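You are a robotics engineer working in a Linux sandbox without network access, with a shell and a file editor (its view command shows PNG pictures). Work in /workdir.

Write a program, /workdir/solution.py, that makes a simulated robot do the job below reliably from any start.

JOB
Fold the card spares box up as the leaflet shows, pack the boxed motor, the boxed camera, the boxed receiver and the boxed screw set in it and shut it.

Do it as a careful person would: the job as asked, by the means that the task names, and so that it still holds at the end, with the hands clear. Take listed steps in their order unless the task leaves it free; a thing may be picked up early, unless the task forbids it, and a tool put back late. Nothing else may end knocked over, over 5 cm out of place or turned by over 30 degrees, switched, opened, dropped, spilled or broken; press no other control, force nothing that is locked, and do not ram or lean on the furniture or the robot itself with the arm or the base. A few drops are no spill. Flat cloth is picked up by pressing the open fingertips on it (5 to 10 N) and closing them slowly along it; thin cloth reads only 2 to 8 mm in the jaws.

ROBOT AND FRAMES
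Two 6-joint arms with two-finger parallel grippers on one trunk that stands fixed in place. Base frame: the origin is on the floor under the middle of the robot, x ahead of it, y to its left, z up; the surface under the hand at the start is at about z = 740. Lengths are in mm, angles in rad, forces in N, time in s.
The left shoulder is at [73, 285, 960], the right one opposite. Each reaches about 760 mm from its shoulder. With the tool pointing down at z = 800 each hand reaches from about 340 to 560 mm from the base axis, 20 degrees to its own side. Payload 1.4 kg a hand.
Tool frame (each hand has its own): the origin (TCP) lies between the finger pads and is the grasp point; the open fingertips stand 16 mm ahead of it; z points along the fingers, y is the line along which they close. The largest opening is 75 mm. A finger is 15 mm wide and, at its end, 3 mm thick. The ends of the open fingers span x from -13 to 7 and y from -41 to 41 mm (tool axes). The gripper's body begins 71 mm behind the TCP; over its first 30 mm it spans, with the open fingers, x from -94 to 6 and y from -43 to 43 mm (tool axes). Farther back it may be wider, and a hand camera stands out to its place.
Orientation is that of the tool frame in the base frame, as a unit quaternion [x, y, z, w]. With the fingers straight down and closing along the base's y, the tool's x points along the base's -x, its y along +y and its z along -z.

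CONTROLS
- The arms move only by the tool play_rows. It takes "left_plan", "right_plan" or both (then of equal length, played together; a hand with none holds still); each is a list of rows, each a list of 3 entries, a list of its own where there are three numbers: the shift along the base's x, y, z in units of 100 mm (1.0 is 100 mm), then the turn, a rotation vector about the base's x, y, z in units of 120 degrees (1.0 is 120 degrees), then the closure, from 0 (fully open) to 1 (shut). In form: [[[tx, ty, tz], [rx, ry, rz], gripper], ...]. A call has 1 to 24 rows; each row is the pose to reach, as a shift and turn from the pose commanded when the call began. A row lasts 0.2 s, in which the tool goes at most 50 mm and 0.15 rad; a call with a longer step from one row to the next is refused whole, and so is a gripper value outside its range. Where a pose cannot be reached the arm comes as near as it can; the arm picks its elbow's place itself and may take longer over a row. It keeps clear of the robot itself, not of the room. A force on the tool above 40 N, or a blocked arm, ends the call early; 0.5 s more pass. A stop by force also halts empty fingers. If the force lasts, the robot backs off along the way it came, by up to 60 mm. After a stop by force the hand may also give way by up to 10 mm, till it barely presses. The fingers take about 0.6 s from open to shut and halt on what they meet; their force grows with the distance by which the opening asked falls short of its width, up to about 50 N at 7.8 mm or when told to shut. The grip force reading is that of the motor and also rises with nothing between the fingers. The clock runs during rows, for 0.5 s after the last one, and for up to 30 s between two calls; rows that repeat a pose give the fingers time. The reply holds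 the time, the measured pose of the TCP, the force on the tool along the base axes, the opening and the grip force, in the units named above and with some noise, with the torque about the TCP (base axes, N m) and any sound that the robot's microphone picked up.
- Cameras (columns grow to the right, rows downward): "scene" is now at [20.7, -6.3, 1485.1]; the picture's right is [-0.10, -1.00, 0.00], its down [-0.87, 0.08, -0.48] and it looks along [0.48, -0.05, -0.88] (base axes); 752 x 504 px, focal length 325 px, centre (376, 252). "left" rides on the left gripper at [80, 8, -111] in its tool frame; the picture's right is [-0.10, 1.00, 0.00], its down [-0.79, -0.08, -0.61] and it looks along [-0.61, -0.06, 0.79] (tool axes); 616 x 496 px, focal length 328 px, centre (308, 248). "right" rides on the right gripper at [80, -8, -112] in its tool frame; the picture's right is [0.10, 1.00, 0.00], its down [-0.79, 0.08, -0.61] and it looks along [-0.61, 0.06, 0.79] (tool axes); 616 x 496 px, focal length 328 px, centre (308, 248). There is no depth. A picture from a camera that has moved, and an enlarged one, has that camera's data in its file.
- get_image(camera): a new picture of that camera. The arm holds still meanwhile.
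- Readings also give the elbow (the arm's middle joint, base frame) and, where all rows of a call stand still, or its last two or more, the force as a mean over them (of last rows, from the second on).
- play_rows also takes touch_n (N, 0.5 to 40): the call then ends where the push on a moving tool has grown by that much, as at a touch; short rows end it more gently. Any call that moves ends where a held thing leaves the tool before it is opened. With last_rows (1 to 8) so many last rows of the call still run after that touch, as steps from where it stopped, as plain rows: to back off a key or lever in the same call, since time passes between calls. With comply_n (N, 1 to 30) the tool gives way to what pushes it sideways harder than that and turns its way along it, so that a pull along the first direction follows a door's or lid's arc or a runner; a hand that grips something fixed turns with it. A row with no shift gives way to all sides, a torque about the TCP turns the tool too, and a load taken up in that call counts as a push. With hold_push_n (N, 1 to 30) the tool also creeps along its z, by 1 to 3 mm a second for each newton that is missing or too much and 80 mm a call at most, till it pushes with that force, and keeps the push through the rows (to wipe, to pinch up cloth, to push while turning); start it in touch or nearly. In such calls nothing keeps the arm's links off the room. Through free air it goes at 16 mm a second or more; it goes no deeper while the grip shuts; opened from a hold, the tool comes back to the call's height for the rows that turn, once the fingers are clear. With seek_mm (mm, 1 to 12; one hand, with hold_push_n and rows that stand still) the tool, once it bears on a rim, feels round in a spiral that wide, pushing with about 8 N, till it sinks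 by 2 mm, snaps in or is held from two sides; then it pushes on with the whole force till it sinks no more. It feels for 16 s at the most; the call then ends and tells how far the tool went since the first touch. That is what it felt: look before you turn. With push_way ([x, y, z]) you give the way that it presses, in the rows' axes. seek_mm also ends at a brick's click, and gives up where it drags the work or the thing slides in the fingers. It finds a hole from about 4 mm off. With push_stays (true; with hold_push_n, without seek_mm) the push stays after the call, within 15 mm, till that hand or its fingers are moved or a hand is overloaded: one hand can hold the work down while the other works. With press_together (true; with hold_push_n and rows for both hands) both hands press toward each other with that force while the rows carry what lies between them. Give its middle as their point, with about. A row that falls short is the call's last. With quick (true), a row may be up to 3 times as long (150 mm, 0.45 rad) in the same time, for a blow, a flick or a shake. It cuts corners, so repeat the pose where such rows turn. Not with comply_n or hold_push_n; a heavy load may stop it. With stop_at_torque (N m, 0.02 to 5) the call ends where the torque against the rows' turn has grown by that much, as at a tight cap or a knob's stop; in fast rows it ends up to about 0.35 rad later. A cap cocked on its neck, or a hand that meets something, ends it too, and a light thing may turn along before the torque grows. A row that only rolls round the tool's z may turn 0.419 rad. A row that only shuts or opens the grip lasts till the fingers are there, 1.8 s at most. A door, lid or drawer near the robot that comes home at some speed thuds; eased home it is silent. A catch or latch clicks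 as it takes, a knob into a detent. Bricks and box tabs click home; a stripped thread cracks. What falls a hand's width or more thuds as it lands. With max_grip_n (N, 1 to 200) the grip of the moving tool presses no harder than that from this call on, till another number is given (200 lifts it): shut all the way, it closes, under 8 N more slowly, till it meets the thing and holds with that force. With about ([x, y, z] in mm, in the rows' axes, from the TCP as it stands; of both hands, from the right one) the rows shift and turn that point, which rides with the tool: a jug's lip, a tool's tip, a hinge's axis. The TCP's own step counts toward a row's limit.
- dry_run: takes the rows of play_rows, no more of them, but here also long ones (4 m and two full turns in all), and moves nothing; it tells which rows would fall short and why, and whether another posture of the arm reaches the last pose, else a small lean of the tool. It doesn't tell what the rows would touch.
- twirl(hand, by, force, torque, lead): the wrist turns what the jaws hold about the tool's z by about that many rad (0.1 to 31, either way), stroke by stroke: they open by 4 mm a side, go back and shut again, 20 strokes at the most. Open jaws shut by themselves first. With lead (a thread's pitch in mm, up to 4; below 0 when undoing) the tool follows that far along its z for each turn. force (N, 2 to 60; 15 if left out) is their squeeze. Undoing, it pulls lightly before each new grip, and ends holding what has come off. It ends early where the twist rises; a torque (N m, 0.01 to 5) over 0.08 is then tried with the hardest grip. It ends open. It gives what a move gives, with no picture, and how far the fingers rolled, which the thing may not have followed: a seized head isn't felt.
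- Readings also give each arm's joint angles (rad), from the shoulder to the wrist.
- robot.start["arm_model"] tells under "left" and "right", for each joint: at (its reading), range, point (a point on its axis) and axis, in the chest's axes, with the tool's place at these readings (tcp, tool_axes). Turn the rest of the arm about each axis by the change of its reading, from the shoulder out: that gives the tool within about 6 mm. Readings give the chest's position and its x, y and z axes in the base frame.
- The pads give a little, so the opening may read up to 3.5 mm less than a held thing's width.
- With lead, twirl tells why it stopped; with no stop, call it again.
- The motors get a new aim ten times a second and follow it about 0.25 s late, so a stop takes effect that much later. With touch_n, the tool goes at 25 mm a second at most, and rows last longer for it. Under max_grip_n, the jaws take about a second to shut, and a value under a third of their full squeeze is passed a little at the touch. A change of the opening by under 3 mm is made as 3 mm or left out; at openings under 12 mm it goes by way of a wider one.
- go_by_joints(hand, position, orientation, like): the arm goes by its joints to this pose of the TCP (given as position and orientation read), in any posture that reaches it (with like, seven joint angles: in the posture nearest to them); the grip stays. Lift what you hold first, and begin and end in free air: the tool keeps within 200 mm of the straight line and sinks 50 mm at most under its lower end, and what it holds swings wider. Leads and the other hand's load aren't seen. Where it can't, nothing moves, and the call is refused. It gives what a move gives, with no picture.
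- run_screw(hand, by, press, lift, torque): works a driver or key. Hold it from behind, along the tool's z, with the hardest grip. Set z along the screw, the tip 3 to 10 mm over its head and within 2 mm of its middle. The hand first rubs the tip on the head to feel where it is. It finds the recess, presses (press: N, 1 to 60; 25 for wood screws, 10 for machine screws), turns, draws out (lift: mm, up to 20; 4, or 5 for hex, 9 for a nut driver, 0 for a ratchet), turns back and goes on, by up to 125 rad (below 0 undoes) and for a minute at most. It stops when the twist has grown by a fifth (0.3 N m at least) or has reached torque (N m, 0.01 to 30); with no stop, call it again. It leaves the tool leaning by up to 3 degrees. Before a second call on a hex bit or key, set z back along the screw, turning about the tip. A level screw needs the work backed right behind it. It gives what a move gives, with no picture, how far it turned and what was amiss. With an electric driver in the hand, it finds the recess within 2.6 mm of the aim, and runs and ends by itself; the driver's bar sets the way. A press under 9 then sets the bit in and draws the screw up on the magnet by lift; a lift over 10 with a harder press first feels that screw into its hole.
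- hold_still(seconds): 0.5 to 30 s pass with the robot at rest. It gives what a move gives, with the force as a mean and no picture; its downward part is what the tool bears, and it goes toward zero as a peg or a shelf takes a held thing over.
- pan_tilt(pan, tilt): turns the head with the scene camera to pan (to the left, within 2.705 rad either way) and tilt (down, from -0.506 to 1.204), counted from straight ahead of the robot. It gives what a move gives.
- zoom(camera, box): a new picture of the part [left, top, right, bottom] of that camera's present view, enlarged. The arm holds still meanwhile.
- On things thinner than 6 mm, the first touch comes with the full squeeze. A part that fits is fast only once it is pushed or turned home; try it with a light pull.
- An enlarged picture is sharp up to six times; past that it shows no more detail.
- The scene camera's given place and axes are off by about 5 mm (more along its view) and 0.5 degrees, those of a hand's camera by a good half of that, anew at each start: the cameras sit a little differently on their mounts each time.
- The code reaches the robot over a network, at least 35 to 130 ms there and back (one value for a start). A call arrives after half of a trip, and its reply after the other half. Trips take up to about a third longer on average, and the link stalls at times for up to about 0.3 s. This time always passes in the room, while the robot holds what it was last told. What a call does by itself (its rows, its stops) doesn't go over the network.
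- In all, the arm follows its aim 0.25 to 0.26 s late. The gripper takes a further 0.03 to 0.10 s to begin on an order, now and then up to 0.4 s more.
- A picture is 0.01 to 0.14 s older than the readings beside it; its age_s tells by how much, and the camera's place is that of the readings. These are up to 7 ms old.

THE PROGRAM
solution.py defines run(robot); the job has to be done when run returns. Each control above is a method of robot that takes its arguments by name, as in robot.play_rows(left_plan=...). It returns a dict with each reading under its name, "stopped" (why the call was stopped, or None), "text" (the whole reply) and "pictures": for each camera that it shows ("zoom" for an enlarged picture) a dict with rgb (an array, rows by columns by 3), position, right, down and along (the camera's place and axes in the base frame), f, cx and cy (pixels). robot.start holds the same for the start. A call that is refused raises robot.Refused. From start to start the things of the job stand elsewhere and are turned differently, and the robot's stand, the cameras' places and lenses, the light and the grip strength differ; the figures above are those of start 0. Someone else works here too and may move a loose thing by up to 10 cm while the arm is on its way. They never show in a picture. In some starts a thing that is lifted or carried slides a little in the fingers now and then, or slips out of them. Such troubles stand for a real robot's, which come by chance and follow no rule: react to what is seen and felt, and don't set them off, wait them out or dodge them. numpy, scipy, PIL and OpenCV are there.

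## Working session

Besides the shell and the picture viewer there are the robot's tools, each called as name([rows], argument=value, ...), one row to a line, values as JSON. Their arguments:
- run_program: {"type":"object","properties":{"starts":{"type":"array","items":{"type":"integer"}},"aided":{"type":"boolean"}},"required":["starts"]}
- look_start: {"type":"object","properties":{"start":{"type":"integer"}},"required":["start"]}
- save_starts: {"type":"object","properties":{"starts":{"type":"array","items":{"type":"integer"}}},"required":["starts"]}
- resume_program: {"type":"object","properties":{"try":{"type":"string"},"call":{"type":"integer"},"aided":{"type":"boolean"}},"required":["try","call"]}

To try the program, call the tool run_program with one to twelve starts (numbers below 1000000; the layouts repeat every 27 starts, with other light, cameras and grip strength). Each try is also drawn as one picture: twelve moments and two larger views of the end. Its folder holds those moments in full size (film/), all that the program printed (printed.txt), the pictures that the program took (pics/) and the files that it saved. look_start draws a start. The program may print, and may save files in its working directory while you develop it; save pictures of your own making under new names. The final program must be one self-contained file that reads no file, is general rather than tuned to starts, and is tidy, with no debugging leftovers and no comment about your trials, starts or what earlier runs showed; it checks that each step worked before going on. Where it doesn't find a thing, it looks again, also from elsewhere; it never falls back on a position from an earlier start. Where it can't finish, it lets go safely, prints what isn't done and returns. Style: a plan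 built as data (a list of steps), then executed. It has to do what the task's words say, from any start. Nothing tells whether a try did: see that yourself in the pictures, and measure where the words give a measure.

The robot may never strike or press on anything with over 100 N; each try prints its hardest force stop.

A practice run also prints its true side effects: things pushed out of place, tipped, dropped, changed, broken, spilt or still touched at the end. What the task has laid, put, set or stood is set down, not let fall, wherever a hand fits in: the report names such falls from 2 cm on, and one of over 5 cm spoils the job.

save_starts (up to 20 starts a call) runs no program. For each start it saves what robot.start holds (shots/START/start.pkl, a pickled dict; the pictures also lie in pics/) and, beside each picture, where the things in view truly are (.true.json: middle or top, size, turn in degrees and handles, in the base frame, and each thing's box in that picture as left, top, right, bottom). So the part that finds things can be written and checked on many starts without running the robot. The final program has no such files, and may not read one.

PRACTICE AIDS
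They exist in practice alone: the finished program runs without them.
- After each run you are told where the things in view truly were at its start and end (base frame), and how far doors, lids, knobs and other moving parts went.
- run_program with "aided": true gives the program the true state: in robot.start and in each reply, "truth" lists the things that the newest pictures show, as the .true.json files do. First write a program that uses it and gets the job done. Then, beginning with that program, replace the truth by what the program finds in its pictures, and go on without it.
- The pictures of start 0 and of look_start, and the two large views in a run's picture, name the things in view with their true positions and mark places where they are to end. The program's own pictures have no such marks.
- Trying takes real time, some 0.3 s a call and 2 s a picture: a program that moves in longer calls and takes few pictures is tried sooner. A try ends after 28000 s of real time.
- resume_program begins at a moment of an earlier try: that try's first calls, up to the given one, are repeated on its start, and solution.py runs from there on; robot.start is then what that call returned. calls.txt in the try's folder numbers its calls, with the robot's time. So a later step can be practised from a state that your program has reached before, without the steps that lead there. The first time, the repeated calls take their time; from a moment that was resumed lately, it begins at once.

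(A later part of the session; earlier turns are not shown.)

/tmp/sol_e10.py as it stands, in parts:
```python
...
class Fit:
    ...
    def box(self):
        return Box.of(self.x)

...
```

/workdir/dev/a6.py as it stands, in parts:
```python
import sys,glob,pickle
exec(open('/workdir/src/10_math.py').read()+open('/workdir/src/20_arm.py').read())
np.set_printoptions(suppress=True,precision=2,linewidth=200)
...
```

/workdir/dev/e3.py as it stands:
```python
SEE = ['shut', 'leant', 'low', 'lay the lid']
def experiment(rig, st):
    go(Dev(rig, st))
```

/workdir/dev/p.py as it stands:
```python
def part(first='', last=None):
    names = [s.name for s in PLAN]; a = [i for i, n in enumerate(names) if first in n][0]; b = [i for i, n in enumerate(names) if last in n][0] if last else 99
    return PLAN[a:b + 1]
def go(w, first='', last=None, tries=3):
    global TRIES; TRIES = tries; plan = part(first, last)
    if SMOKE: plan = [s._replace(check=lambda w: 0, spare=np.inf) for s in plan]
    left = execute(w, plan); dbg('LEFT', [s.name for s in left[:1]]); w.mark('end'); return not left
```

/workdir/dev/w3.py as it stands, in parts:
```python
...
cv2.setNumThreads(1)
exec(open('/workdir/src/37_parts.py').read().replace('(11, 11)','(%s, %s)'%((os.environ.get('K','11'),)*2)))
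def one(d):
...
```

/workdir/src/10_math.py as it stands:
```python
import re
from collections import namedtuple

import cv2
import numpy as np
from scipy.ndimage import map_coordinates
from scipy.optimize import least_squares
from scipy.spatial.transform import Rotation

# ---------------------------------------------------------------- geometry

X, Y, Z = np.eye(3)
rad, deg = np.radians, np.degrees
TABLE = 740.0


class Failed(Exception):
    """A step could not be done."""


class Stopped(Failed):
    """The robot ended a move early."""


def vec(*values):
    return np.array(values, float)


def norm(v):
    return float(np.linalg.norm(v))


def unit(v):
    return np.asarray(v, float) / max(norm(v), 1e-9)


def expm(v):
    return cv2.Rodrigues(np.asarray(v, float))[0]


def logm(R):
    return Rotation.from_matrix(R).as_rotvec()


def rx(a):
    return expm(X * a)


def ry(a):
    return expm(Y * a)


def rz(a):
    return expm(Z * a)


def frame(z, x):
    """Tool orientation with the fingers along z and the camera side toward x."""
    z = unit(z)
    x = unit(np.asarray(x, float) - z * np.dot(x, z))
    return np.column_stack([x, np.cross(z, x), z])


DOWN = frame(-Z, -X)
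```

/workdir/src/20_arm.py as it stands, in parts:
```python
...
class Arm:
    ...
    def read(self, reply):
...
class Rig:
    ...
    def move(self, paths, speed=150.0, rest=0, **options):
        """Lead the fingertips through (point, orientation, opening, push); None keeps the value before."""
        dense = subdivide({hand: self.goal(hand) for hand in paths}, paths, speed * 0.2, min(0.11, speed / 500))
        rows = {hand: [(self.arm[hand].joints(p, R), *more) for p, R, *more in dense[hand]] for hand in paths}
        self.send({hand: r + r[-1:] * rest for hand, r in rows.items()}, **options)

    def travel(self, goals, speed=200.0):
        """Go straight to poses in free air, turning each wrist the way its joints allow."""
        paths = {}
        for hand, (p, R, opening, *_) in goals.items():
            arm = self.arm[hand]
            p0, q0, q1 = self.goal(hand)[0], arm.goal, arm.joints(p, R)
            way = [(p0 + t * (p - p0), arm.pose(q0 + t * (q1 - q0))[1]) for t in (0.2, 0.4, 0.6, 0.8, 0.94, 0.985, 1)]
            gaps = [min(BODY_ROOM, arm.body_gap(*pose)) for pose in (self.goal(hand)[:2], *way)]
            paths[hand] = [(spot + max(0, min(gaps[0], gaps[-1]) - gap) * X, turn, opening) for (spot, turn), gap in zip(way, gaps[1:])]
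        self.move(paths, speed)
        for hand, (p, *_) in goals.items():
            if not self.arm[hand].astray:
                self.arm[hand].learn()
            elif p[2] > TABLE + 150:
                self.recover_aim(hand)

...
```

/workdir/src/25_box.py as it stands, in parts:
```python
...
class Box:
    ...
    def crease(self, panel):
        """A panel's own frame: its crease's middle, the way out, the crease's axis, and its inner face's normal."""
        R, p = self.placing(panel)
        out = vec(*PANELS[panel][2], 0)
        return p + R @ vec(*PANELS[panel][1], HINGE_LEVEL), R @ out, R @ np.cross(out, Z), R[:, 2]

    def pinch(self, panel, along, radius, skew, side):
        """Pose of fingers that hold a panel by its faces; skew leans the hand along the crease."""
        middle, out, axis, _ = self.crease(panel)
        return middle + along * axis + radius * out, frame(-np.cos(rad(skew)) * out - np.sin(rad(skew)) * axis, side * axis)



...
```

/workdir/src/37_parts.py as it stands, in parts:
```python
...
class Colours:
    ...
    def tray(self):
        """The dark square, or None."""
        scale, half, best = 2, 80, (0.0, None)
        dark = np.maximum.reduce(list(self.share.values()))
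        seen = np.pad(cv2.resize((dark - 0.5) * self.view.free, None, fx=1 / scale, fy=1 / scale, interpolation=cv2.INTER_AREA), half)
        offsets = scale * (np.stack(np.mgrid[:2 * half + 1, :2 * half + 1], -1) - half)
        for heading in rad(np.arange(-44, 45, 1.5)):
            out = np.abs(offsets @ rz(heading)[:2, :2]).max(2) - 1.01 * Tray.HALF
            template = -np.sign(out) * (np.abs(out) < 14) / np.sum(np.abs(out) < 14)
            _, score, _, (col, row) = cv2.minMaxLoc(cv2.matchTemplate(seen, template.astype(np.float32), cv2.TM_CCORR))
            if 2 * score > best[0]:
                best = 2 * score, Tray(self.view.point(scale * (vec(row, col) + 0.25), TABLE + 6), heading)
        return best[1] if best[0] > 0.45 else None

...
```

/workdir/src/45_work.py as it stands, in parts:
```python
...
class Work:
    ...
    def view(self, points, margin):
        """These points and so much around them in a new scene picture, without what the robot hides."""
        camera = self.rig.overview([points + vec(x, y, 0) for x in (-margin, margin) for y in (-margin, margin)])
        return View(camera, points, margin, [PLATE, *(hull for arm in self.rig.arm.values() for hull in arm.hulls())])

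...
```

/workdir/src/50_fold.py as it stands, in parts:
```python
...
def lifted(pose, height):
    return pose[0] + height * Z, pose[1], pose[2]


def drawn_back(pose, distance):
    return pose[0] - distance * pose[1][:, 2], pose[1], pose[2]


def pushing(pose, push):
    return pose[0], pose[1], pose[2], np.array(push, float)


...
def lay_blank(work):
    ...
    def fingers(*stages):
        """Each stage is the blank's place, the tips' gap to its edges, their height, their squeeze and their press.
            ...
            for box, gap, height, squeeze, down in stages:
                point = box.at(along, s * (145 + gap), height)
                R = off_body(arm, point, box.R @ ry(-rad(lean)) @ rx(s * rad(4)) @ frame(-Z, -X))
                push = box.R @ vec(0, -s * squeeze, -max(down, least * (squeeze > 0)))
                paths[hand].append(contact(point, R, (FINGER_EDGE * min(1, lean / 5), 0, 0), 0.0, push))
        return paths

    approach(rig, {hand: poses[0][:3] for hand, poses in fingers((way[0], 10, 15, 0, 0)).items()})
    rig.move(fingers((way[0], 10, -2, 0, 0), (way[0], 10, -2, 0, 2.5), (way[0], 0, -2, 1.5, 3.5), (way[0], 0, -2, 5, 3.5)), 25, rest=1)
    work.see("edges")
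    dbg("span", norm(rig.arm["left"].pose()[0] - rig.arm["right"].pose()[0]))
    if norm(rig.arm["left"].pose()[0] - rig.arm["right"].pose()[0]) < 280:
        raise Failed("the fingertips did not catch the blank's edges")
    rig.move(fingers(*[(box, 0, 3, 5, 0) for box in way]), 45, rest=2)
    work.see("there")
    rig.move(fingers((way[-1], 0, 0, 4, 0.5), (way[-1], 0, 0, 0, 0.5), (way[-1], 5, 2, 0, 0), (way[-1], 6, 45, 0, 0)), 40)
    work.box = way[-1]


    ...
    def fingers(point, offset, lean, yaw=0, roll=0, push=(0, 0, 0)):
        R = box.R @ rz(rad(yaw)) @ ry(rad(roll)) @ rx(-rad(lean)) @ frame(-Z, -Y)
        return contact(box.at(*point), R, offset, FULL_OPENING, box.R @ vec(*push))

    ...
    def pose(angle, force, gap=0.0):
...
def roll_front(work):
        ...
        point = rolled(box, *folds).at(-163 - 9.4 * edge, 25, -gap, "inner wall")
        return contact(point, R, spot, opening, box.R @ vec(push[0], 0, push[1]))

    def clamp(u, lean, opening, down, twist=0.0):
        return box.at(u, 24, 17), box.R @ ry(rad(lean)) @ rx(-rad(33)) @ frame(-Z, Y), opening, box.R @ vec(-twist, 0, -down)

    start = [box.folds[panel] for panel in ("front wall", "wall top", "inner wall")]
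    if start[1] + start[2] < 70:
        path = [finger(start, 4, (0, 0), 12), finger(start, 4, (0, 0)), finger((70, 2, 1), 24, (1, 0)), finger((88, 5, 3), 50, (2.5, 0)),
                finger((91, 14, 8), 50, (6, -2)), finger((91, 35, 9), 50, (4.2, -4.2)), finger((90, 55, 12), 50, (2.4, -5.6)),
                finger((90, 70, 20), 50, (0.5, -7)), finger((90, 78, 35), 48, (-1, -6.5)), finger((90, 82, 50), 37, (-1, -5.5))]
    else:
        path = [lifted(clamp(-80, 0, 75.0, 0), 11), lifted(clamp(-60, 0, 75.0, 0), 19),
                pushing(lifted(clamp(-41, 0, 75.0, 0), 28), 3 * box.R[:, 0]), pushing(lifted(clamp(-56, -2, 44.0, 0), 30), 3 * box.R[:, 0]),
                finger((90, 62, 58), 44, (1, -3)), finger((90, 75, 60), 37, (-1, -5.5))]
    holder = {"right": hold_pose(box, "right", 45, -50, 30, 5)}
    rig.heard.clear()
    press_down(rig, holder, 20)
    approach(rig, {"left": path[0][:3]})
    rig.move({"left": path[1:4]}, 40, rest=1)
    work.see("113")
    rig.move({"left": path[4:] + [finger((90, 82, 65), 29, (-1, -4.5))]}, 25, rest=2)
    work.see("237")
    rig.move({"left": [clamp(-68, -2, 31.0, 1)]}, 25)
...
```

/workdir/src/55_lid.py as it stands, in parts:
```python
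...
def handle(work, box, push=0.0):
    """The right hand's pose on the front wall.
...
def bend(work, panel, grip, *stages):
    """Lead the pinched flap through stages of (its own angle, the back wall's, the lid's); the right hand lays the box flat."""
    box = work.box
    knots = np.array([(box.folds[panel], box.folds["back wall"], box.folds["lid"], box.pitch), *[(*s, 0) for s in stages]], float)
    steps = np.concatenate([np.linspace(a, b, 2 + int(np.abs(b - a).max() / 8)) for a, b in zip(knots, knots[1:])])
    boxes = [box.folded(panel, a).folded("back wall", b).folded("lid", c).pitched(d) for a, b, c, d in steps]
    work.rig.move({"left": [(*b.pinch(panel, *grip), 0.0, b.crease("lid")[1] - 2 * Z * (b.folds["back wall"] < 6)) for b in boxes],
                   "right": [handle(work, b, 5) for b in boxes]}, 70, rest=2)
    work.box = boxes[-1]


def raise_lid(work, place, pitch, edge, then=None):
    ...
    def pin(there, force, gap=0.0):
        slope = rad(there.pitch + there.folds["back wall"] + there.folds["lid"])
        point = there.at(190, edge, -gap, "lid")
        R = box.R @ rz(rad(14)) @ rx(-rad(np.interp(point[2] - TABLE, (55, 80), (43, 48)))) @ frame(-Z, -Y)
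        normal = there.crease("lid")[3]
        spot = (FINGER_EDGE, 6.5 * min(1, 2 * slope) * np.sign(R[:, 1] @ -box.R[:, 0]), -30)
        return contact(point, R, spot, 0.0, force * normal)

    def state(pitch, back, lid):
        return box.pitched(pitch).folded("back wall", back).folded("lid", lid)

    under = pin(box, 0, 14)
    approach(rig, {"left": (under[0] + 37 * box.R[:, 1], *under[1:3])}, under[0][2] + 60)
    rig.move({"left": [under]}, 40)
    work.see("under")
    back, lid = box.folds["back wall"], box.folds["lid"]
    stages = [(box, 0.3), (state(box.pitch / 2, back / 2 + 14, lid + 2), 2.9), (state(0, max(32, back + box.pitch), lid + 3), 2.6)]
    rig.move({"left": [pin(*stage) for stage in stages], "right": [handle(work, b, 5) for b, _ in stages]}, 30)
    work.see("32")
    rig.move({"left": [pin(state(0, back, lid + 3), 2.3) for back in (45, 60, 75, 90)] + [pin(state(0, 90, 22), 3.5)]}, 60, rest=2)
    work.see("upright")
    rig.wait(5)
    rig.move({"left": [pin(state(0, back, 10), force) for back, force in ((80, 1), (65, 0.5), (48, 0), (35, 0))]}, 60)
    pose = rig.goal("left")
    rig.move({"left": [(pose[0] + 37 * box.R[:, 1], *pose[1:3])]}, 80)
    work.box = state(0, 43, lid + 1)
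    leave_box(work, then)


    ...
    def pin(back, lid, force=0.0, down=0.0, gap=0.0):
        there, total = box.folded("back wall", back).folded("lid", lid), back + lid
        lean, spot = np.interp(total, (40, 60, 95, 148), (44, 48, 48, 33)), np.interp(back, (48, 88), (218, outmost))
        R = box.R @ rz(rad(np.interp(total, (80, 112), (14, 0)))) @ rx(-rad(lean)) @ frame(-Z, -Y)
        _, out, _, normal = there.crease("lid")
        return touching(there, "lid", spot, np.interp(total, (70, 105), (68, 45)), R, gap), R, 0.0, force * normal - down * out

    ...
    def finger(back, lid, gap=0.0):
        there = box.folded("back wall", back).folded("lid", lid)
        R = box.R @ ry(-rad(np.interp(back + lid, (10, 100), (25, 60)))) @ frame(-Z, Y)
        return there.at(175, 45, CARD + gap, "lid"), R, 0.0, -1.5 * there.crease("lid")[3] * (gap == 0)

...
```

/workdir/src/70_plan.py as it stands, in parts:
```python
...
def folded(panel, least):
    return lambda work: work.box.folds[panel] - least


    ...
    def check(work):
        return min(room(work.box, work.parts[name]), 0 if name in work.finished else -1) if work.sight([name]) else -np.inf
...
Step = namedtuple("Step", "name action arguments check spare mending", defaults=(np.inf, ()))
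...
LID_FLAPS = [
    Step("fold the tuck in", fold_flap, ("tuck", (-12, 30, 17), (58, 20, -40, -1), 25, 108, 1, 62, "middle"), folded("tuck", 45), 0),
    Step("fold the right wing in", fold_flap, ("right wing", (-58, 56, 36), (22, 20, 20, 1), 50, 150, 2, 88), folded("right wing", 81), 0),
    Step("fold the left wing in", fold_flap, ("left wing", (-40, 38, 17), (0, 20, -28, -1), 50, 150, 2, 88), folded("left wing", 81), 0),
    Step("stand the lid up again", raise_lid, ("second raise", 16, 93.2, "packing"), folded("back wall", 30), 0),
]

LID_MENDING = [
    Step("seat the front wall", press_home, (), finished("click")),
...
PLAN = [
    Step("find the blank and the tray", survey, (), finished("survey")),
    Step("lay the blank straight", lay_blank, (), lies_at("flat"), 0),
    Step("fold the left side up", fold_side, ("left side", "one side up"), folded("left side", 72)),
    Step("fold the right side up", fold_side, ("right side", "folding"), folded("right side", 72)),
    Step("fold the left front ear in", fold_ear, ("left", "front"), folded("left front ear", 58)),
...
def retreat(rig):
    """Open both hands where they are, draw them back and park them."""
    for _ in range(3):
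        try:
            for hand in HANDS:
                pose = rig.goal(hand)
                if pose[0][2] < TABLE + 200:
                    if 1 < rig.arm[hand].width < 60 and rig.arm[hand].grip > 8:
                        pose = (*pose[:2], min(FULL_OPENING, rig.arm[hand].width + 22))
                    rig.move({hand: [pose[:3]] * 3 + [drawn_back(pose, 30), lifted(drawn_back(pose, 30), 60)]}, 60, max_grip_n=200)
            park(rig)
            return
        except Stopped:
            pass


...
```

```bash
cd /workdir && python3 - <<'E'
def sub(f,a,b,n=1):
    s=open(f).read(); assert s.count(a)>=1,(f,a); open(f,'w').write(s.replace(a,b,n))
sub('src/10_math.py','import re\n','''"""Fold the card spares box, pack the four boxed parts in it and shut it.

PLAN, at the end of this file, lists the steps; each has an action and a check. The hand cameras are first set against
the flat blank, which tells where the fingertips truly are. After every step a model of the box is fitted to a picture
of the scene camera, and a step whose check fails is done again. Lengths are in mm, forces in N, folds in degrees.
"""

import re
''')
sub('src/20_arm.py','''            paths[hand] = [(spot + max(0, min(gaps[0], gaps[-1]) - gap) * X, turn, opening) for (spot, turn), gap in zip(way, gaps[1:])]
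''','''            least = min(gaps[0], gaps[-1])
            paths[hand] = [(spot + max(0, least - gap) * X, turn, opening) for (spot, turn), gap in zip(way, gaps[1:])]
''')
sub('src/37_parts.py','''        dark = np.maximum.reduce(list(self.share.values()))
        seen = np.pad(cv2.resize((dark - 0.5) * self.view.free, None, fx=1 / scale, fy=1 / scale, interpolation=cv2.INTER_AREA), half)
''','''        dark = (np.maximum.reduce(list(self.share.values())) - 0.5) * self.view.free
        seen = np.pad(cv2.resize(dark, None, fx=1 / scale, fy=1 / scale, interpolation=cv2.INTER_AREA), half)
''')
sub('src/50_fold.py','''    rig.move(fingers((way[0], 10, -2, 0, 0), (way[0], 10, -2, 0, 2.5), (way[0], 0, -2, 1.5, 3.5), (way[0], 0, -2, 5, 3.5)), 25, rest=1)
''','''    rig.move(fingers((way[0], 10, -2, 0, 0), (way[0], 10, -2, 0, 2.5), (way[0], 0, -2, 1.5, 3.5), (way[0], 0, -2, 5, 3.5)),
             25, rest=1)
''')
sub('src/50_fold.py','''        path = [finger(start, 4, (0, 0), 12), finger(start, 4, (0, 0)), finger((70, 2, 1), 24, (1, 0)), finger((88, 5, 3), 50, (2.5, 0)),
                finger((91, 14, 8), 50, (6, -2)), finger((91, 35, 9), 50, (4.2, -4.2)), finger((90, 55, 12), 50, (2.4, -5.6)),
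                finger((90, 70, 20), 50, (0.5, -7)), finger((90, 78, 35), 48, (-1, -6.5)), finger((90, 82, 50), 37, (-1, -5.5))]
''','''        path = [finger(start, 4, (0, 0), 12), finger(start, 4, (0, 0)), finger((70, 2, 1), 24, (1, 0)),
                finger((88, 5, 3), 50, (2.5, 0)), finger((91, 14, 8), 50, (6, -2)), finger((91, 35, 9), 50, (4.2, -4.2)),
                finger((90, 55, 12), 50, (2.4, -5.6)), finger((90, 70, 20), 50, (0.5, -7)),
                finger((90, 78, 35), 48, (-1, -6.5)), finger((90, 82, 50), 37, (-1, -5.5))]
''')
sub('src/50_fold.py','''                pushing(lifted(clamp(-41, 0, 75.0, 0), 28), 3 * box.R[:, 0]), pushing(lifted(clamp(-56, -2, 44.0, 0), 30), 3 * box.R[:, 0]),
''','''                pushing(lifted(clamp(-41, 0, 75.0, 0), 28), 3 * box.R[:, 0]),
                pushing(lifted(clamp(-56, -2, 44.0, 0), 30), 3 * box.R[:, 0]),
''')
sub('src/55_lid.py','''    work.rig.move({"left": [(*b.pinch(panel, *grip), 0.0, b.crease("lid")[1] - 2 * Z * (b.folds["back wall"] < 6)) for b in boxes],
                   "right": [handle(work, b, 5) for b in boxes]}, 70, rest=2)
''','''    pinches = [(*b.pinch(panel, *grip), 0.0, b.crease("lid")[1] - 2 * Z * (b.folds["back wall"] < 6)) for b in boxes]
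    work.rig.move({"left": pinches, "right": [handle(work, b, 5) for b in boxes]}, 70, rest=2)
''')
sub('src/55_lid.py','''    stages = [(box, 0.3), (state(box.pitch / 2, back / 2 + 14, lid + 2), 2.9), (state(0, max(32, back + box.pitch), lid + 3), 2.6)]
''','''    stages = [(box, 0.3), (state(box.pitch / 2, back / 2 + 14, lid + 2), 2.9),
              (state(0, max(32, back + box.pitch), lid + 3), 2.6)]
''')
sub('src/55_lid.py','''    rig.move({"left": [pin(state(0, back, lid + 3), 2.3) for back in (45, 60, 75, 90)] + [pin(state(0, 90, 22), 3.5)]}, 60, rest=2)
''','''    rising = [pin(state(0, back, lid + 3), 2.3) for back in (45, 60, 75, 90)]
    rig.move({"left": rising + [pin(state(0, 90, 22), 3.5)]}, 60, rest=2)
''')
sub('src/70_plan.py','''    Step("fold the tuck in", fold_flap, ("tuck", (-12, 30, 17), (58, 20, -40, -1), 25, 108, 1, 62, "middle"), folded("tuck", 45), 0),
    Step("fold the right wing in", fold_flap, ("right wing", (-58, 56, 36), (22, 20, 20, 1), 50, 150, 2, 88), folded("right wing", 81), 0),
    Step("fold the left wing in", fold_flap, ("left wing", (-40, 38, 17), (0, 20, -28, -1), 50, 150, 2, 88), folded("left wing", 81), 0),
''','''    Step("fold the tuck in", fold_flap, ("tuck", (-12, 30, 17), (58, 20, -40, -1), 25, 108, 1, 62, "middle"),
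         folded("tuck", 45), 0),
    Step("fold the right wing in", fold_flap, ("right wing", (-58, 56, 36), (22, 20, 20, 1), 50, 150, 2, 88),
         folded("right wing", 81), 0),
    Step("fold the left wing in", fold_flap, ("left wing", (-40, 38, 17), (0, 20, -28, -1), 50, 150, 2, 88),
         folded("left wing", 81), 0),
''')
sub('src/70_plan.py','''                    rig.move({hand: [pose[:3]] * 3 + [drawn_back(pose, 30), lifted(drawn_back(pose, 30), 60)]}, 60, max_grip_n=200)
''','''                    away = drawn_back(pose, 30)
                    rig.move({hand: [pose[:3]] * 3 + [away, lifted(away, 60)]}, 60, max_grip_n=200)
''')
E
cat src/50_fold.py
```

```text
# ---------------------------------------------------------------- basic moves

SAFE_HEIGHT = TABLE + 120
FINGER_EDGE = 6.0


def contact(point, R, offset, opening, push=NO_PUSH):
    """The pose that brings the spot at offset (tool axes, from between the fingertips) to point."""
    return point - R @ np.array(offset, float), R, opening, np.array(push, float)


def lifted(pose, height):
    return pose[0] + height * Z, pose[1], pose[2]


def drawn_back(pose, distance):
    return pose[0] - distance * pose[1][:, 2], pose[1], pose[2]


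def pushing(pose, push):
    return pose[0], pose[1], pose[2], np.array(push, float)


def reaching_lean(arm, point):
    """By how many degrees a hand has to lean toward its shoulder to reach so far."""
    return float(np.clip((norm((arm.base + arm.error[9:12] - point)[:2]) - 433) / 5.2, 0, 45))


def standing(arm, point, side=None, lean=0.0, camera=None):
    """Fingers down, the hand leaning by lean degrees toward side, and toward its shoulder as far as the reach asks.

    The camera faces the shoulder, or as nearly the given way as the wrist allows.
    """
    home = (arm.base - point) * vec(1, 1, 0)
    slope = np.tan(rad(lean)) * unit(home if side is None else side)
    slope = slope + unit(home) * max(0.0, np.tan(rad(reaching_lean(arm, point))) - slope @ unit(home))
    turn = 0.0 if camera is None else np.arctan2(np.cross(home, camera)[2], home @ camera)
    return frame(-Z - slope, rz(np.clip(turn, -rad(98), rad(98))) @ home)


def off_body(arm, point, R):
    """The orientation, leant away from the robot's body if the hand would come too close to that."""
    leant = [ry(rad(away)) @ R for away in range(0, 17, 2)]
    return next((R for R in leant if arm.body_gap(point, R) > BODY_ROOM - 8), leant[-1])


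def overhead(arm, pose, height):
    """The pose raised to that height, and as much nearer to the shoulder as keeps the elbow bent."""
    point, R, opening = lifted(pose, max(0.0, height - pose[0][2]))
    home = unit((arm.base - point) * vec(1, 1, 0))
    pull = next((pull for pull in range(0, 30, 3) if arm.joints(point + pull * home, R)[2] > rad(42)), 30)
    return point + pull * home, R, opening


def approach(rig, goals, height=SAFE_HEIGHT):
    """Go up, across, and down to poses in free air."""
    rig.move({hand: [overhead(rig.arm[hand], rig.goal(hand), height)] for hand in goals}, 120)
    rig.travel({hand: overhead(rig.arm[hand], pose, height) for hand, pose in goals.items()})
    rig.travel(goals)


def press_down(rig, poses, force):
    approach(rig, {hand: lifted(pose, 20) for hand, pose in poses.items()})
    rig.move({hand: [pose] + [pushing(lifted(pose, -3), -share * force * Z) for share in np.linspace(0, 1, 8)]
              for hand, pose in poses.items()}, 30)


def let_up(rig, hands, height=30.0):
    poses = {hand: rig.goal(hand) for hand in hands}
    rig.move({hand: [pose[:3], drawn_back(lifted(pose, height / 2), height / 2)] for hand, pose in poses.items()}, 50)


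def check_grip(rig, hand, thing, least=1.0, most=6.0):
    if not least <= rig.arm[hand].width <= most:
        raise Failed("the %s hand did not get hold of the %s" % (hand, thing))


def hold_pose(box, hand, u, v, lean=22.0, turn=0.0):
    """Both open fingertips on the card, one behind the other, the hand leaning to its own side."""
    s = SIDE[hand]
    R = box.R @ rz(s * rad(turn)) @ rx(-s * rad(lean)) @ frame(-Z, s * Y)
    return contact(box.at(u, v, CARD), R, (FINGER_EDGE, 0, 0), FULL_OPENING)


def turned_about(pose, pivot, turn):
    return pivot + expm(turn) @ (pose[0] - pivot), expm(turn) @ pose[1], *pose[2:]


# ---------------------------------------------------------------- folding

# A grip is a place along the crease, the distance from it, the hand's skew and the side that it faces.
SIDE_GRIPS = {"right side": (0, 22, 33, 1), "left side": (20, 20, -28, -1)}


def lay_blank(work):
    """Take the flat blank between two fingertips, by its side edges, and slide it to its place."""
    rig, way = work.rig, way_to(work.box, *work.place("flat"))

    def merit(u):
        """The right finger needs room between the blank and the tray, and should not have to reach far."""
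        spot = way[0].at(u, -142, 0)
        return np.interp(work.tray.gap(spot), (0, 24, 32), (0, 60, 68)) - 0.1 * abs(spot[0] - 400)

    def past_tray(box):
        shift = next((shift for shift in range(0, 30, 2) if work.tray.gap(box.at(along, -145, 0) + shift * Y) > 20), 30)
        return box.moved(box.middle + (0, shift), box.heading)

    along = max(range(-60, 61, 15), key=merit)
    way[1:-1] = map(past_tray, way[1:-1])

    def fingers(*stages):
        """Each stage is the blank's place, the tips' gap to its edges, their height, their squeeze and their press.

        A finger that moves away from its shoulder tends to rise, so it keeps some press on the way.
        """
        paths = {hand: [] for hand in HANDS}
        for hand, s in SIDE.items():
            arm, spots = rig.arm[hand], [box.at(along, 150 * s, 0) for box in way]
            lean = 1.3 * max(reaching_lean(arm, spot) for spot in spots)
            least = np.clip((norm(spots[-1] - arm.base) - norm(spots[0] - arm.base)) / 8, 0, 2.5)
            for box, gap, height, squeeze, down in stages:
                point = box.at(along, s * (145 + gap), height)
                R = off_body(arm, point, box.R @ ry(-rad(lean)) @ rx(s * rad(4)) @ frame(-Z, -X))
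                push = box.R @ vec(0, -s * squeeze, -max(down, least * (squeeze > 0)))
                paths[hand].append(contact(point, R, (FINGER_EDGE * min(1, lean / 5), 0, 0), 0.0, push))
        return paths

    approach(rig, {hand: poses[0][:3] for hand, poses in fingers((way[0], 10, 15, 0, 0)).items()})
    rig.move(fingers((way[0], 10, -2, 0, 0), (way[0], 10, -2, 0, 2.5), (way[0], 0, -2, 1.5, 3.5), (way[0], 0, -2, 5, 3.5)),
             25, rest=1)
    work.see("edges")
    dbg("span", norm(rig.arm["left"].pose()[0] - rig.arm["right"].pose()[0]))
    if norm(rig.arm["left"].pose()[0] - rig.arm["right"].pose()[0]) < 280:
        raise Failed("the fingertips did not catch the blank's edges")
    rig.move(fingers(*[(box, 0, 3, 5, 0) for box in way]), 45, rest=2)
    work.see("there")
    rig.move(fingers((way[-1], 0, 0, 4, 0.5), (way[-1], 0, 0, 0, 0.5), (way[-1], 5, 2, 0, 0), (way[-1], 6, 45, 0, 0)), 40)
    work.box = way[-1]


def prise_sides(work):
    """Get the left fingers under the left side, then bend both sides far enough that they stay off the table."""
    rig, box = work.rig, work.box
    first, second = (FINGER_EDGE, -39, 0), (FINGER_EDGE, 39, 0)

    def fingers(point, offset, lean, yaw=0, roll=0, push=(0, 0, 0)):
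        R = box.R @ rz(rad(yaw)) @ ry(rad(roll)) @ rx(-rad(lean)) @ frame(-Z, -Y)
        return contact(box.at(*point), R, offset, FULL_OPENING, box.R @ vec(*push))

    press_down(rig, {"right": hold_pose(box, "right", 27, -115, 26)}, 24)
    approach(rig, {"left": fingers((60, 150, 15), first, -10, -8)})
    push = (0, -6, 0)
    rig.move({"left": [
        fingers((60, 149, 0), first, -10, -8),
        fingers((60, 149, 0), first, -10, -8, 0, (0, 0, -2)),
        fingers((60, 142, 0), first, -10, -8, 0, (0, -2, -2)),
        fingers((60, 142, 0), first, -10, -8, 0, (0, -6, -2)),
        fingers((60, 142, 21), first, -10, -8, 0, push),
        fingers((60, 142, 21), first, -10, -8, -12, push),
        fingers((60, 142, 21), first, -10, 0, -12, push),
        fingers((-18, 142, 5), second, -10, 5, -12, push),
        fingers((-18, 141, 22), (FINGER_EDGE, 39, -17), 0, 5, 0, (0, -4, 0)),
        fingers((-18, 141, 22), (FINGER_EDGE, 39, -17), 25, 0, 0, (0, -3, 0))]}, 20)

    def arc(angle, force):
        a = rad(angle)
        point = (60, -96.5 + 238.6 * np.cos(a), 238.6 * np.sin(a))
        return fingers(point, (FINGER_EDGE, -39, -min(30, 2 * angle + 8)), np.interp(angle, (6, 18, 30, 68), (25, 35, 35, 15)),
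                       -0.25 * (angle - 6), 0, (0, -force * np.sin(a) - np.interp(angle, (6, 20), (2, 0.5)), force * np.cos(a)))

    rig.move({"left": [arc(a, min(1.4, a / 15)) for a in (6, 12, 20, 30, 40, 50, 62)]}, 80, rest=2)
    rig.move({"left": [arc(a, max(0, a - 35) / 25) for a in (56, 50, 42, 30, 18)]}, 80)
    rig.move({"left": [drawn_back(rig.goal("left"), 60)]})

    def raised(tilt, slope, radius, opening):
        a, b = rad(tilt), rad(slope)
        tip = box.at(20, -96.5 + 193 * np.cos(a) + radius * np.cos(b), HINGE_LEVEL + 193 * np.sin(a) + radius * np.sin(b))
        return tip, box.folded("left side", slope).pinch("left side", 0, 0, -28, -1)[1], opening

    rig.travel({"left": raised(15, 32, 75, 60.0)})
    rig.move({"left": [raised(15, 32, 20, 60.0)]}, 60)
    rig.move({"left": [raised(15, 32, 20, 0.0)]}, rest=4)
    check_grip(rig, "left", "left side")
    let_up(rig, ["right"], 60)
    park(rig, ["right"])
    rig.move({"left": [raised(tilt, slope, 20, 0.0) for tilt, slope in ((15, 38), (8, 45), (0, 55))]}, 60)
    work.box = box.folded("left side", 55).folded("right side", 18)
    work.see("laid")


def swing(work, hand, panel, grip, angles, down=3.0):
    """Turn a pinched panel about its crease through these angles."""
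    steps = np.concatenate([np.linspace(a, b, 2 + int(abs(b - a) / 10)) for a, b in zip(angles, angles[1:])])
    work.rig.move({hand: [(*work.box.folded(panel, a).pinch(panel, *grip), 0.0, -down * Z) for a in steps]}, 60, rest=2)


def take_hold(work, hand, panel, grip, angle, opening=30.0):
    rig = work.rig
    pose = (*work.box.folded(panel, angle).pinch(panel, *grip), opening)
    approach(rig, {hand: drawn_back(pose, 45)})
    rig.move({hand: [pose]}, 50)
    rig.move({hand: [(*pose[:2], 0.0)]}, rest=4)
    check_grip(rig, hand, panel)


def scoop(work, hand, panel, grip, width, slope=40.0):
    """Pinch a panel that stands only a little off the table: the lower finger goes under, then the upper one shuts."""
    rig, box = work.rig, work.box
    along, _, skew, side = grip
    edge = box.pinch(panel, along, width, skew, side)[0] - 2.5 * Z
    _, out, _, normal = box.folded(panel, slope).crease(panel)
    R = box.folded(panel, slope).pinch(panel, *grip)[1]
    depth = min(width - grip[1], (edge[2] - TABLE - 3) / out[2])
    lower, away = edge - depth * out, unit(out * vec(1, 1, 0))

    def jaws(back, opening):
        return lower + back * away + opening / 2 * normal, R, opening

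    approach(rig, {hand: jaws(depth + 14, 34.0)})
    rig.move({hand: [jaws(0, 34.0), jaws(0, 11.0)]}, 25, rest=3)
    grip = (along, width - depth, skew, side)
    rig.move({hand: [(*box.folded(panel, slope).pinch(panel, *grip), 0.0)]}, 20, rest=3)
    check_grip(rig, hand, panel)
    work.box = box.folded(panel, slope)
    return grip


def withdraw(rig, hand, poses, speed=80):
    """Lead an opened hand away; card that springs after the fingers can end the first attempt."""
    try:
        rig.move({hand: poses}, speed)
    except Stopped as stop:
        if "left the tool" not in str(stop):
            raise
        rig.move({hand: poses[-1:]}, speed)


def let_go(work, hand, opening=30.0, distance=50.0):
    rig = work.rig
    pose = (*rig.goal(hand)[:2], opening)
    rig.move({hand: [rig.goal(hand)[:3]]})
    withdraw(rig, hand, [pose] * 3 + [drawn_back(pose, distance), lifted(drawn_back(pose, distance), 45)])


def way_to(box, middle, heading):
    return [box.moved(box.middle + t * (middle - box.middle), box.heading + t * (heading - box.heading))
            for t in np.linspace(0, 1, 5)]


def nearness(box, middle, heading):
    """By how much the box is nearer to a place than it has to be."""
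    return 16 - max(norm(box.middle - middle), 2.7 * abs(deg(box.heading - heading)))


def fold_side(work, panel, place):
    """Card springs back by nearly half, so bend the side far over, twice; then carry the box on by it."""
    angle, grip = work.box.folds[panel], SIDE_GRIPS[panel]
    if panel == "left side" and min(angle, work.box.folds["right side"]) < 10:
        prise_sides(work)
    elif angle < 40:
        grip = scoop(work, "left", panel, grip, 45.6)
    else:
        take_hold(work, "left", panel, grip, angle)
        work.box = work.box.folded(panel, angle)
    for angles in ((work.box.folds[panel], 147), (147, 100, 147)):
        swing(work, "left", panel, grip, angles)
        work.rig.wait(10)
    swing(work, "left", panel, grip, (147, 85), 1.0)
    carry_by_side(work, panel, grip, place)


def carry_by_side(work, panel, grip, place):
    way = way_to(work.box.folded(panel, 85), *work.place(place))
    work.rig.move({"left": [(*box.pinch(panel, *grip), 0.0) for box in way]}, 50, rest=1)
    work.box = way[-1]
    let_go(work, "left", 36.0)


def set_back(work, place):
    """Carry the box back by whichever side the left hand gets at best."""
    arm, way = work.rig.arm["left"], way_to(work.box, *work.place(place))

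    def ease(panel):
        poses = [box.pinch(panel, *SIDE_GRIPS[panel]) for box in way]
        return min(min(arm.body_gap(*pose) - BODY_ROOM, 200 * (slack(arm.joints(*pose)) - 0.1), 0) for pose in poses)

    panel = max(SIDE_GRIPS, key=ease)
    take_hold(work, "left", panel, SIDE_GRIPS[panel], work.box.folds[panel])
    carry_by_side(work, panel, SIDE_GRIPS[panel], place)


def leading_spot(R, normal, depth, opening=0.0):
    """The spot of the fingers, up to depth from their tips, that meets a face first which they push along normal."""
    corners = np.array([(x, y * (opening / 2 + 3 + 0.12 * z), -z) for z in (0, depth) for x in (6, -6 - 0.93 * z)
                        for y in (-1, 1)], float)
    lead = corners @ R.T @ normal
    weight = np.exp((lead - lead.max()) / 2.5)
    spot = weight @ corners / weight.sum()
    return spot + R.T @ normal * (lead.max() - spot @ R.T @ normal)


def fold_ear(work, hand, end):
    rig, box, s = work.rig, work.box, SIDE[hand]
    panel = "%s %s ear" % (hand, end)
    spot = box.at(106, -50 * s, CARD) if end == "back" else box.at(25, -40 * s, CARD)
    holder = standing(rig.arm[OTHER[hand]], spot, box.R @ (-s * Y), 24)
    press_down(rig, {OTHER[hand]: contact(spot, holder, (0, 0, 0), 0.0)}, 10 if end == "back" else 14)
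    facing = 1.0 if panel == "left front ear" else -1.0

    def pose(angle, force, gap=0.0):
        middle, out, axis, normal = box.folded(panel, angle).crease(panel)
        camera = facing * box.folded(panel, min(angle + 30 * (facing > 0), 100)).crease(panel)[1]
        side = box.R @ vec(np.interp(angle, (10, 70), (0.85, 0.15)) if end == "front" else 0.15, s, 0)
        if facing > 0:
            side = -box.folded(panel, min(angle, 120)).crease(panel)[3] * vec(1, 1, 0)
        R = off_body(rig.arm[hand], middle + 46 * out, standing(rig.arm[hand], middle + 40 * out, side, 25, camera))
        height = np.interp(angle, (0, 50, 100), (9, 14, 28))
        lead = R @ leading_spot(R, normal, 42 - height) @ normal
        tip = middle + np.interp(angle, (60, 110), (43, 39)) * out - (CARD / 2 + gap + lead) * normal
        return tip + axis * (TABLE + height - tip[2]) / axis[2], R, 0.0, force * normal

    start = min(box.folds[panel] - 3, 60)
    approach(rig, {hand: pose(start, 0, 10)[:3]})
    rig.move({hand: [pose(a, 0.8 + a / 150) for a in np.linspace(start, 50, 5)]}, 40)
    rig.move({hand: [pose(a, 0.8 + a / 150) for a in np.linspace(50, 145, 9)]}, 60, rest=3)
    work.see(panel)
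    rig.move({hand: [pose(a, f, gap) for a, f, gap in ((120, 1.5, 0), (95, 0.5, 0), (70, 0, 6))]}, 80)
    let_up(rig, HANDS, 60)
    work.box = work.box.folded(panel, 80)


def rolled(box, front, top, inner):
    return box.folded("front wall", front).folded("wall top", top).folded("inner wall", inner)


def raise_front(work):
    """Tip the box by its right side, put a finger under the front flap, and push the flap up and over."""
    rig, box = work.rig, work.box
    grip, angle = (15, 26, 10, 1), box.folds["right side"]

    def pin(folds, spot, depth, lean, push):
        R = box.R @ rx(-rad(lean)) @ frame(-Z, -Y)
        point = rolled(box, *folds).at(*spot, 0, "inner wall")
        edge = (FINGER_EDGE * np.cos(rad(min(sum(folds), 90))), (3 + 0.12 * depth) * min(1, sum(folds) / 45), -depth)
        return contact(point, R, edge * vec(1, np.sign(R[:, 1] @ box.R[:, 0]), 1), 0.0, box.R @ vec(*push))

    take_hold(work, "right", "right side", grip, angle)
    held = rig.goal("right")
    rig.move({"right": [turned_about(held, box.at(270, 0, 0), box.R[:, 1] * rad(8))]}, 40)
    under = pin((11, 4, 4), (-155, 83), 14, 38, (0, 0, 0))
    approach(rig, {"left": (under[0] + box.R @ vec(0, 45, 8), *under[1:])})
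    rig.move({"left": [lifted(under, 8), under]}, 40)
    work.see("under")
    rig.move({"right": [turned_about(held, box.at(270, 0, 0), box.R[:, 1] * rad(2))]}, 30)
    let_go(work, "right")
    box = box.moved(box.middle - box.R[:2, :2] @ vec(4, 6), box.heading)
    work.see("rests")
    hold = hold_pose(box, "right", 10, -25, 27, 10)
    approach(rig, {"right": lifted(hold, 30)})
    rig.move({"right": [lifted(hold, 12)] + [pushing(hold, -20 * share * Z) for share in np.linspace(0, 1, 8)],
              "left": [under] + [pushing(under, box.R @ vec(0, -4, 2) * share) for share in np.linspace(0.3, 1, 8)]}, 30)
    work.see("held")
    rig.move({"left": [pin((20, 8, 8), (-155, 92.5), 18, 38, (1.5, -4, 5)),
                       pin((35, 10, 10), (-158, 92.5), 24, 38, (3.5, -3, 4))]}, 40)
    work.see("35")
    rig.move({"left": [pin((50, 10, 10), (-162, 92.5), 26, 38, (5, -1.5, 2.5)),
                       pin((70, 10, 10), (-162, 72), 0, 35, (5.5, 0, 0))]}, 40)
    work.see("70")
    rig.move({"left": [pin((88, 15, 15), (-162, 70), 0, 30, (8, 0, -3)),
                       pin((90, 30, 30), (-162, 70), 0, 25, (7, 0, -9))]}, 40, rest=3)
    work.see("over")
    rig.move({"left": [pin((75, 35, 35), (-162, 70), 0, 25, (3, 0, -5)), pin((45, 20, 20), (-162, 70), 0, 25, (0, 0, 0)),
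                       pin((30, 20, 20), (-175, 80), 0, 25, (0, 0, 0))]}, 60)
    let_up(rig, HANDS, 60)
    work.box = rolled(box, 50, 1, 1)


def straighten_sides(work):
    """Push both sides upright from outside."""
    rig, box = work.rig, work.box

    def finger(hand, angle, force):
        s, panel = SIDE[hand], hand + " side"
        point = box.folded(panel, angle).at(-10, 130 * s, 0, panel)
        R = standing(rig.arm[hand], point, box.R @ (s * Y), 30)
        normal = box.folded(panel, angle).crease(panel)[3]
        return contact(point, R, leading_spot(R, normal, 10), 0.0, force * normal)

    approach(rig, {hand: finger(hand, 55, 0)[:3] for hand in HANDS})
    rig.move({hand: [finger(hand, 80, 1), finger(hand, 95, 3)] for hand in HANDS}, 25, rest=12)
    work.see("upright")
    rig.move({hand: [finger(hand, 62, 0)] for hand in HANDS}, 30)
    let_up(rig, HANDS, 60)
    work.box = box.folded("left side", 85).folded("right side", 85)


def roll_front(work):
    """Push the inner wall over with one finger, squeeze it against the front wall, and press its tabs into the slots."""
    rig, box = work.rig, work.box

    def finger(folds, opening, push, gap=0.0):
        total = sum(folds)
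        R = box.R @ ry(rad(np.interp(total, (55, 100), (7, -4)))) @ rx(-rad(33)) @ frame(-Z, Y)
        far = np.sign(R[:, 1] @ box.R[:, 0])
        edge = np.interp(total, (60, 90), (1, 0))
        spot = (FINGER_EDGE, far * (opening / 2 + np.interp(total, (60, 90, 170, 190), (4.5, 3, 3, 0))), -13 * edge)
        point = rolled(box, *folds).at(-163 - 9.4 * edge, 25, -gap, "inner wall")
        return contact(point, R, spot, opening, box.R @ vec(push[0], 0, push[1]))

    def clamp(u, lean, opening, down, twist=0.0):
        return box.at(u, 24, 17), box.R @ ry(rad(lean)) @ rx(-rad(33)) @ frame(-Z, Y), opening, box.R @ vec(-twist, 0, -down)

    start = [box.folds[panel] for panel in ("front wall", "wall top", "inner wall")]
    if start[1] + start[2] < 70:
        path = [finger(start, 4, (0, 0), 12), finger(start, 4, (0, 0)), finger((70, 2, 1), 24, (1, 0)),
                finger((88, 5, 3), 50, (2.5, 0)), finger((91, 14, 8), 50, (6, -2)), finger((91, 35, 9), 50, (4.2, -4.2)),
                finger((90, 55, 12), 50, (2.4, -5.6)), finger((90, 70, 20), 50, (0.5, -7)),
                finger((90, 78, 35), 48, (-1, -6.5)), finger((90, 82, 50), 37, (-1, -5.5))]
    else:
        path = [lifted(clamp(-80, 0, 75.0, 0), 11), lifted(clamp(-60, 0, 75.0, 0), 19),
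                pushing(lifted(clamp(-41, 0, 75.0, 0), 28), 3 * box.R[:, 0]),
                pushing(lifted(clamp(-56, -2, 44.0, 0), 30), 3 * box.R[:, 0]),
                finger((90, 62, 58), 44, (1, -3)), finger((90, 75, 60), 37, (-1, -5.5))]
    holder = {"right": hold_pose(box, "right", 45, -50, 30, 5)}
    rig.heard.clear()
    press_down(rig, holder, 20)
    approach(rig, {"left": path[0][:3]})
    rig.move({"left": path[1:4]}, 40, rest=1)
    work.see("113")
    rig.move({"left": path[4:] + [finger((90, 82, 65), 29, (-1, -4.5))]}, 25, rest=2)
    work.see("237")
    rig.move({"left": [clamp(-68, -2, 31.0, 1)]}, 25)
    rig.move({"left": [clamp(-68, -2, 0.0, 0)]}, rest=3)
    check_grip(rig, "left", "rolled wall", 7.0, 26.0)
    for _ in range(3):
        work.see("shut")
        rig.move({"left": [clamp(-75, -2, 0.0, 0), clamp(-75, -14, 0.0, -2, -3)]}, 25, rest=2)
        work.see("back")
        rig.move({"left": [clamp(-75, -2, 0.0, 0)]}, 25, rest=1)
        work.see("again")
        let_up(rig, ["right"], 60)
        park(rig, ["right"])
        rig.move({"left": [clamp(-75, 1, 0.0, 8, 2), clamp(-75, 7, 0.0, 13, 6), clamp(-75, 14, 0.0, 16, 9)]}, 20, rest=3)
        work.see("leant")
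        rig.move({"left": [clamp(-75, 12, 0.0, 8, 5), clamp(-75, 9, 0.0, 2, 1)]}, 60)
        if "click" in rig.heard:
            break
        rig.move({"left": [clamp(-75, -2, 0.0, 1)]}, 30)
        press_down(rig, holder, 20)
    locked = "click" in rig.heard
    if locked:
        work.finished.add("click")
    free = lifted(clamp(-75, 8, 36.0, 0), 5) if locked else clamp(-75, -2, FULL_OPENING, 0)
    withdraw(rig, "left", [(*free[:2], 0.0), free, free, free, drawn_back(free, 50 if locked else 75)])
    work.box = rolled(box, 90, 80, 100) if locked else rolled(box, 50, 54, 58)
    let_up(rig, ["right"], 0 if locked else 60)
```

```bash
cd /workdir && export OMP_NUM_THREADS=1 OPENBLAS_NUM_THREADS=1 && python3 dev/final.py && python3 -c "import solution" && head -8 solution.py && grep -n "inward" src/55_lid.py && grep -c handled solution.py
```

```text
2235 lines; longest [130, 130, 130] over 130: 0
"""Fold the card spares box, pack the four boxed parts in it and shut it.

PLAN, at the end of this file, lists the steps; each has an action and a check. The hand cameras are first set against
the flat blank, which tells where the fingertips truly are. After every step a model of the box is fitted to a picture
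of the scene camera, and a step whose check fails is done again. Lengths are in mm, forces in N, folds in degrees.
"""

import re
18:    def jaws(u, opening, inward):
19:        return box.at(u + 6 + 31 * np.tan(rad(lean)), (96.5 - inward) * s, 16), R, opening
7
```

```bash
cd /workdir && export OMP_NUM_THREADS=1 OPENBLAS_NUM_THREADS=1 && cp solution.py keep/solution_082_clean.py && rm -rf keep/src_082 && cp -r src keep/src_082 && LAY="128 139 117" timeout 560 dev/go dev/e3.py 2>&1 | tail -30 | cut -c1-200
```

```text
AttributeError: 'Dev' object has no attribute 'handled'


117  File "/workdir/solution.py", line 2419, in go
    left = execute(w, plan); dbg('LEFT', [s.name for s in left[:1]]); w.mark('end'); return not left
  File "/workdir/solution.py", line 2272, in execute
    result = attempt(work, step)
  File "/workdir/solution.py", line 2248, in attempt
    step.action(work, *step.arguments)
    ~~~~~~~~~~~^^^^^^^^^^^^^^^^^^^^^^^
  File "/workdir/solution.py", line 2100, in pack
    part = pick_up(work, name)
  File "/workdir/solution.py", line 2059, in pick_up
    work.handled.add(name)
    ^^^^^^^^^^^^
AttributeError: 'Dev' object has no attribute 'handled'


lag right fold_side:left side:one side up 139:-135 117:-134 128:-131 (3) turn 22 j3 9
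tub left raise_front 117:7 128:16 (2) motor
lag right raise_front 139:-136 117:-136 128:-135 (3) turn 22 j3 9
lag right roll_front 139:-137 117:-136 128:-135 (3) turn 22 j3 9
hands fold_flap:right wing 117:-5 128:3 139:4 (3) cam/motor
hands fold_flap:left wing 128:7 117:12 (2) elbow/motor
hands aim fold_flap:left wing 117:3 128:12 (2) elbow/motor
parts left fold_side:right side:folding 139:4 (1) 
lag right fold_ear:left front ear 139:-109 117:-104 (2) turn 16 j1 7
lag right fold_ear:left back ear 139:-97 (1) turn 14 j1 6
hands aim roll_front 117:15 (1) body/finger
smoke done 300 calls 3145 rows
```

```bash
cd /workdir && grep -n "class Dev" -A45 dev/p.py | cut -c1-220
```

```text
(no output)
```

```bash
cd /workdir && grep -n "class Dev" -A42 dev/*.py | cut -c1-230
```

```text
dev/x.py:10:class Dev(Work):
dev/x.py-11-    """logs the estimate against the truth"""
dev/x.py-12-    def __init__(s, rig, st):
dev/x.py-13-        s.rig = rig; s.box = s.seen = s.tray = s.grasp = s.off = None; s.slip, s.parts, s.finished = np.zeros(3), {}, set()
dev/x.py-14-        s.turn = 0.; s.pivot = vec(364, 94); s.step = ''
dev/x.py-15-        if st:
dev/x.py-16-            s.box = s.seen = Box(st['middle'], st['angle'], {k: st['folds'][k] for k in FLAPS}, st.get('pitch', 0.))
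dev/x.py-17-            for k in ('grasp', 'turn', 'pivot', 'off', 'slip', 'finished'):
dev/x.py-18-                if k in st: setattr(s, k, st[k])
dev/x.py-19-            if 'finished' not in st and s.box.folds['wall top'] > 65: s.finished.add('click')
dev/x.py-20-            s.parts = {k: Part(*v) for k, v in st.get('parts', {}).items()}
dev/x.py-21-            s.tray = Tray(st['tray'], st['tray_heading'])
dev/x.py-22-    def mine(s, p): return s.pivot + s.off + rz(s.turn)[:2, :2] @ (vec(*p[:2]) - s.pivot)
dev/x.py-23-    def mark(s, tag):
dev/x.py-24-        s.step = tag
dev/x.py-25-        if s.box and s.tray: mark(s.rig, tag, middle=s.box.middle, angle=s.box.heading, folds=s.box.folds, pitch=s.box.pitch, off=s.off, grasp=s.grasp, turn=s.turn, pivot=s.pivot, tray=s.tray.middle, tray_heading=s.tra
dev/x.py-26-    def loc(s, h):
dev/x.py-27-        p, R = s.rig.arm[h].pose(); b = s.box; z = b.R.T @ R[:, 2]
dev/x.py-28-        return '%s %s l%.0f,%.0f o%.1f F%s' % (h[0].upper(), np.round(b.R.T @ (p - b.at(0, 0, 0))).astype(int), deg(np.arctan2(-z[0], -z[2])), deg(np.arctan2(-z[1], -z[2])), s.rig.arm[h].width, np.round(b.R.T @ s.rig.a
dev/x.py-29-    def note(s, tag): SPY.expected = s.box; SPY.tag = tag; SPY.step = s.step
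dev/x.py-30-    def see(s, tag=''):
dev/x.py-31-        if SMOKE: return
dev/x.py-32-        hands = ' '.join(s.loc(h) for h in HANDS if s.rig.arm[h].pose()[0][2] < 960)
dev/x.py-33-        if SEE is True or SEE and any(k in s.step for k in SEE):
dev/x.py-34-            s.note(tag); s.rig.overview([box_corners(s.box)[0] + d for d in (vec(30, 30, 0), vec(-30, -30, 0))]); SPY.show('  ' + tag); _OUT[-1] += ' | ' + hands
dev/x.py-35-        else: dbg('    .', SPY.n, tag, hands)
dev/x.py-36-    def still_there(s, name):
dev/x.py-37-        if SMOKE: return True
dev/x.py-38-        s.note('peek ' + name); ok = Work.still_there(s, name)
dev/x.py-39-        if not ok: dbg('   MOVED?', name, 'true shift', s.mine(SPY.T[name]['centre']) - s.parts[name].middle if s.off is not None else '')
dev/x.py-40-        return ok
dev/x.py-41-    def look(s, held=False, others=None):
dev/x.py-42-        if SMOKE: s.seen = s.box; return
dev/x.py-43-        if s.off is None and 'card spares box' in SPY.T:
dev/x.py-44-            s.pivot, hd = truth_pose(SPY.T, SPY.T['card spares box']['n']); s.off = s.box.middle - s.pivot; s.turn = s.box.heading - hd; t = SPY.T['order tray']
dev/x.py-45-            dbg('blank', s.box.middle, float(deg(s.box.heading)), 'off', s.off, float(deg(s.turn)), 'tray', s.tray.middle, s.tray.middle - s.mine(t['centre']))
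dev/x.py-46-        s.note('held' if held else 'look'); n0 = len(SPY.cams); s.match = 0.
dev/x.py-47-        try: Work.look(s, held, others)
dev/x.py-48-        finally:
dev/x.py-49-            T = SPY.T; b = s.box; true = None; line = ''
dev/x.py-50-            if s.off is not None:
dev/x.py-51-                t = T['card spares box']; m, hd = truth_pose(T, SPY.n); hd += s.turn
dev/x.py-52-                fresh = {tname(k): t['now'] for k, t in T.items() if 'now' in t and t['n'] == SPY.n}
```

```bash
cd /workdir && export OMP_NUM_THREADS=1 OPENBLAS_NUM_THREADS=1 && sed -i "s/s.turn = 0.; s.pivot = vec(364, 94); s.step = ''/s.turn = 0.; s.pivot = vec(364, 94); s.step = ''; s.handled = set()/" dev/x.py && LAY="128 139 117" timeout 560 dev/go dev/e3.py 2>&1 | tail -24 | cut -c1-200
```

```text
lag right fold_side:left side:one side up 139:-135 117:-134 128:-131 (3) turn 22 j3 9
tub left raise_front 117:7 128:16 (2) motor
lag right raise_front 139:-136 117:-136 128:-135 (3) turn 22 j3 9
lag right roll_front 139:-137 117:-136 128:-135 (3) turn 22 j3 9
hands fold_flap:right wing 117:-5 128:3 139:4 (3) cam/motor
hands fold_flap:left wing 128:7 117:12 (2) elbow/motor
hands aim fold_flap:left wing 117:3 128:12 (2) elbow/motor
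hands shut_lid 139:14 128:14 117:14 (3) finger/body
limit left j3 shut_lid 128:1 (1) [413.  91. 848.]
hands aim shut_lid 128:2 139:4 117:5 (3) finger/finger
lag right press_home 117:-115 139:-115 128:-100 (3) turn 21 j3 8
parts left fold_side:right side:folding 139:4 (1) 
lag right fold_ear:left front ear 139:-109 117:-104 (2) turn 16 j1 7
lag right fold_ear:left back ear 139:-97 (1) turn 14 j1 6
hands aim roll_front 117:15 (1) body/finger
hands aim press_home 117:7 (1) body/finger
smoke done 382 calls 3979 rows
```

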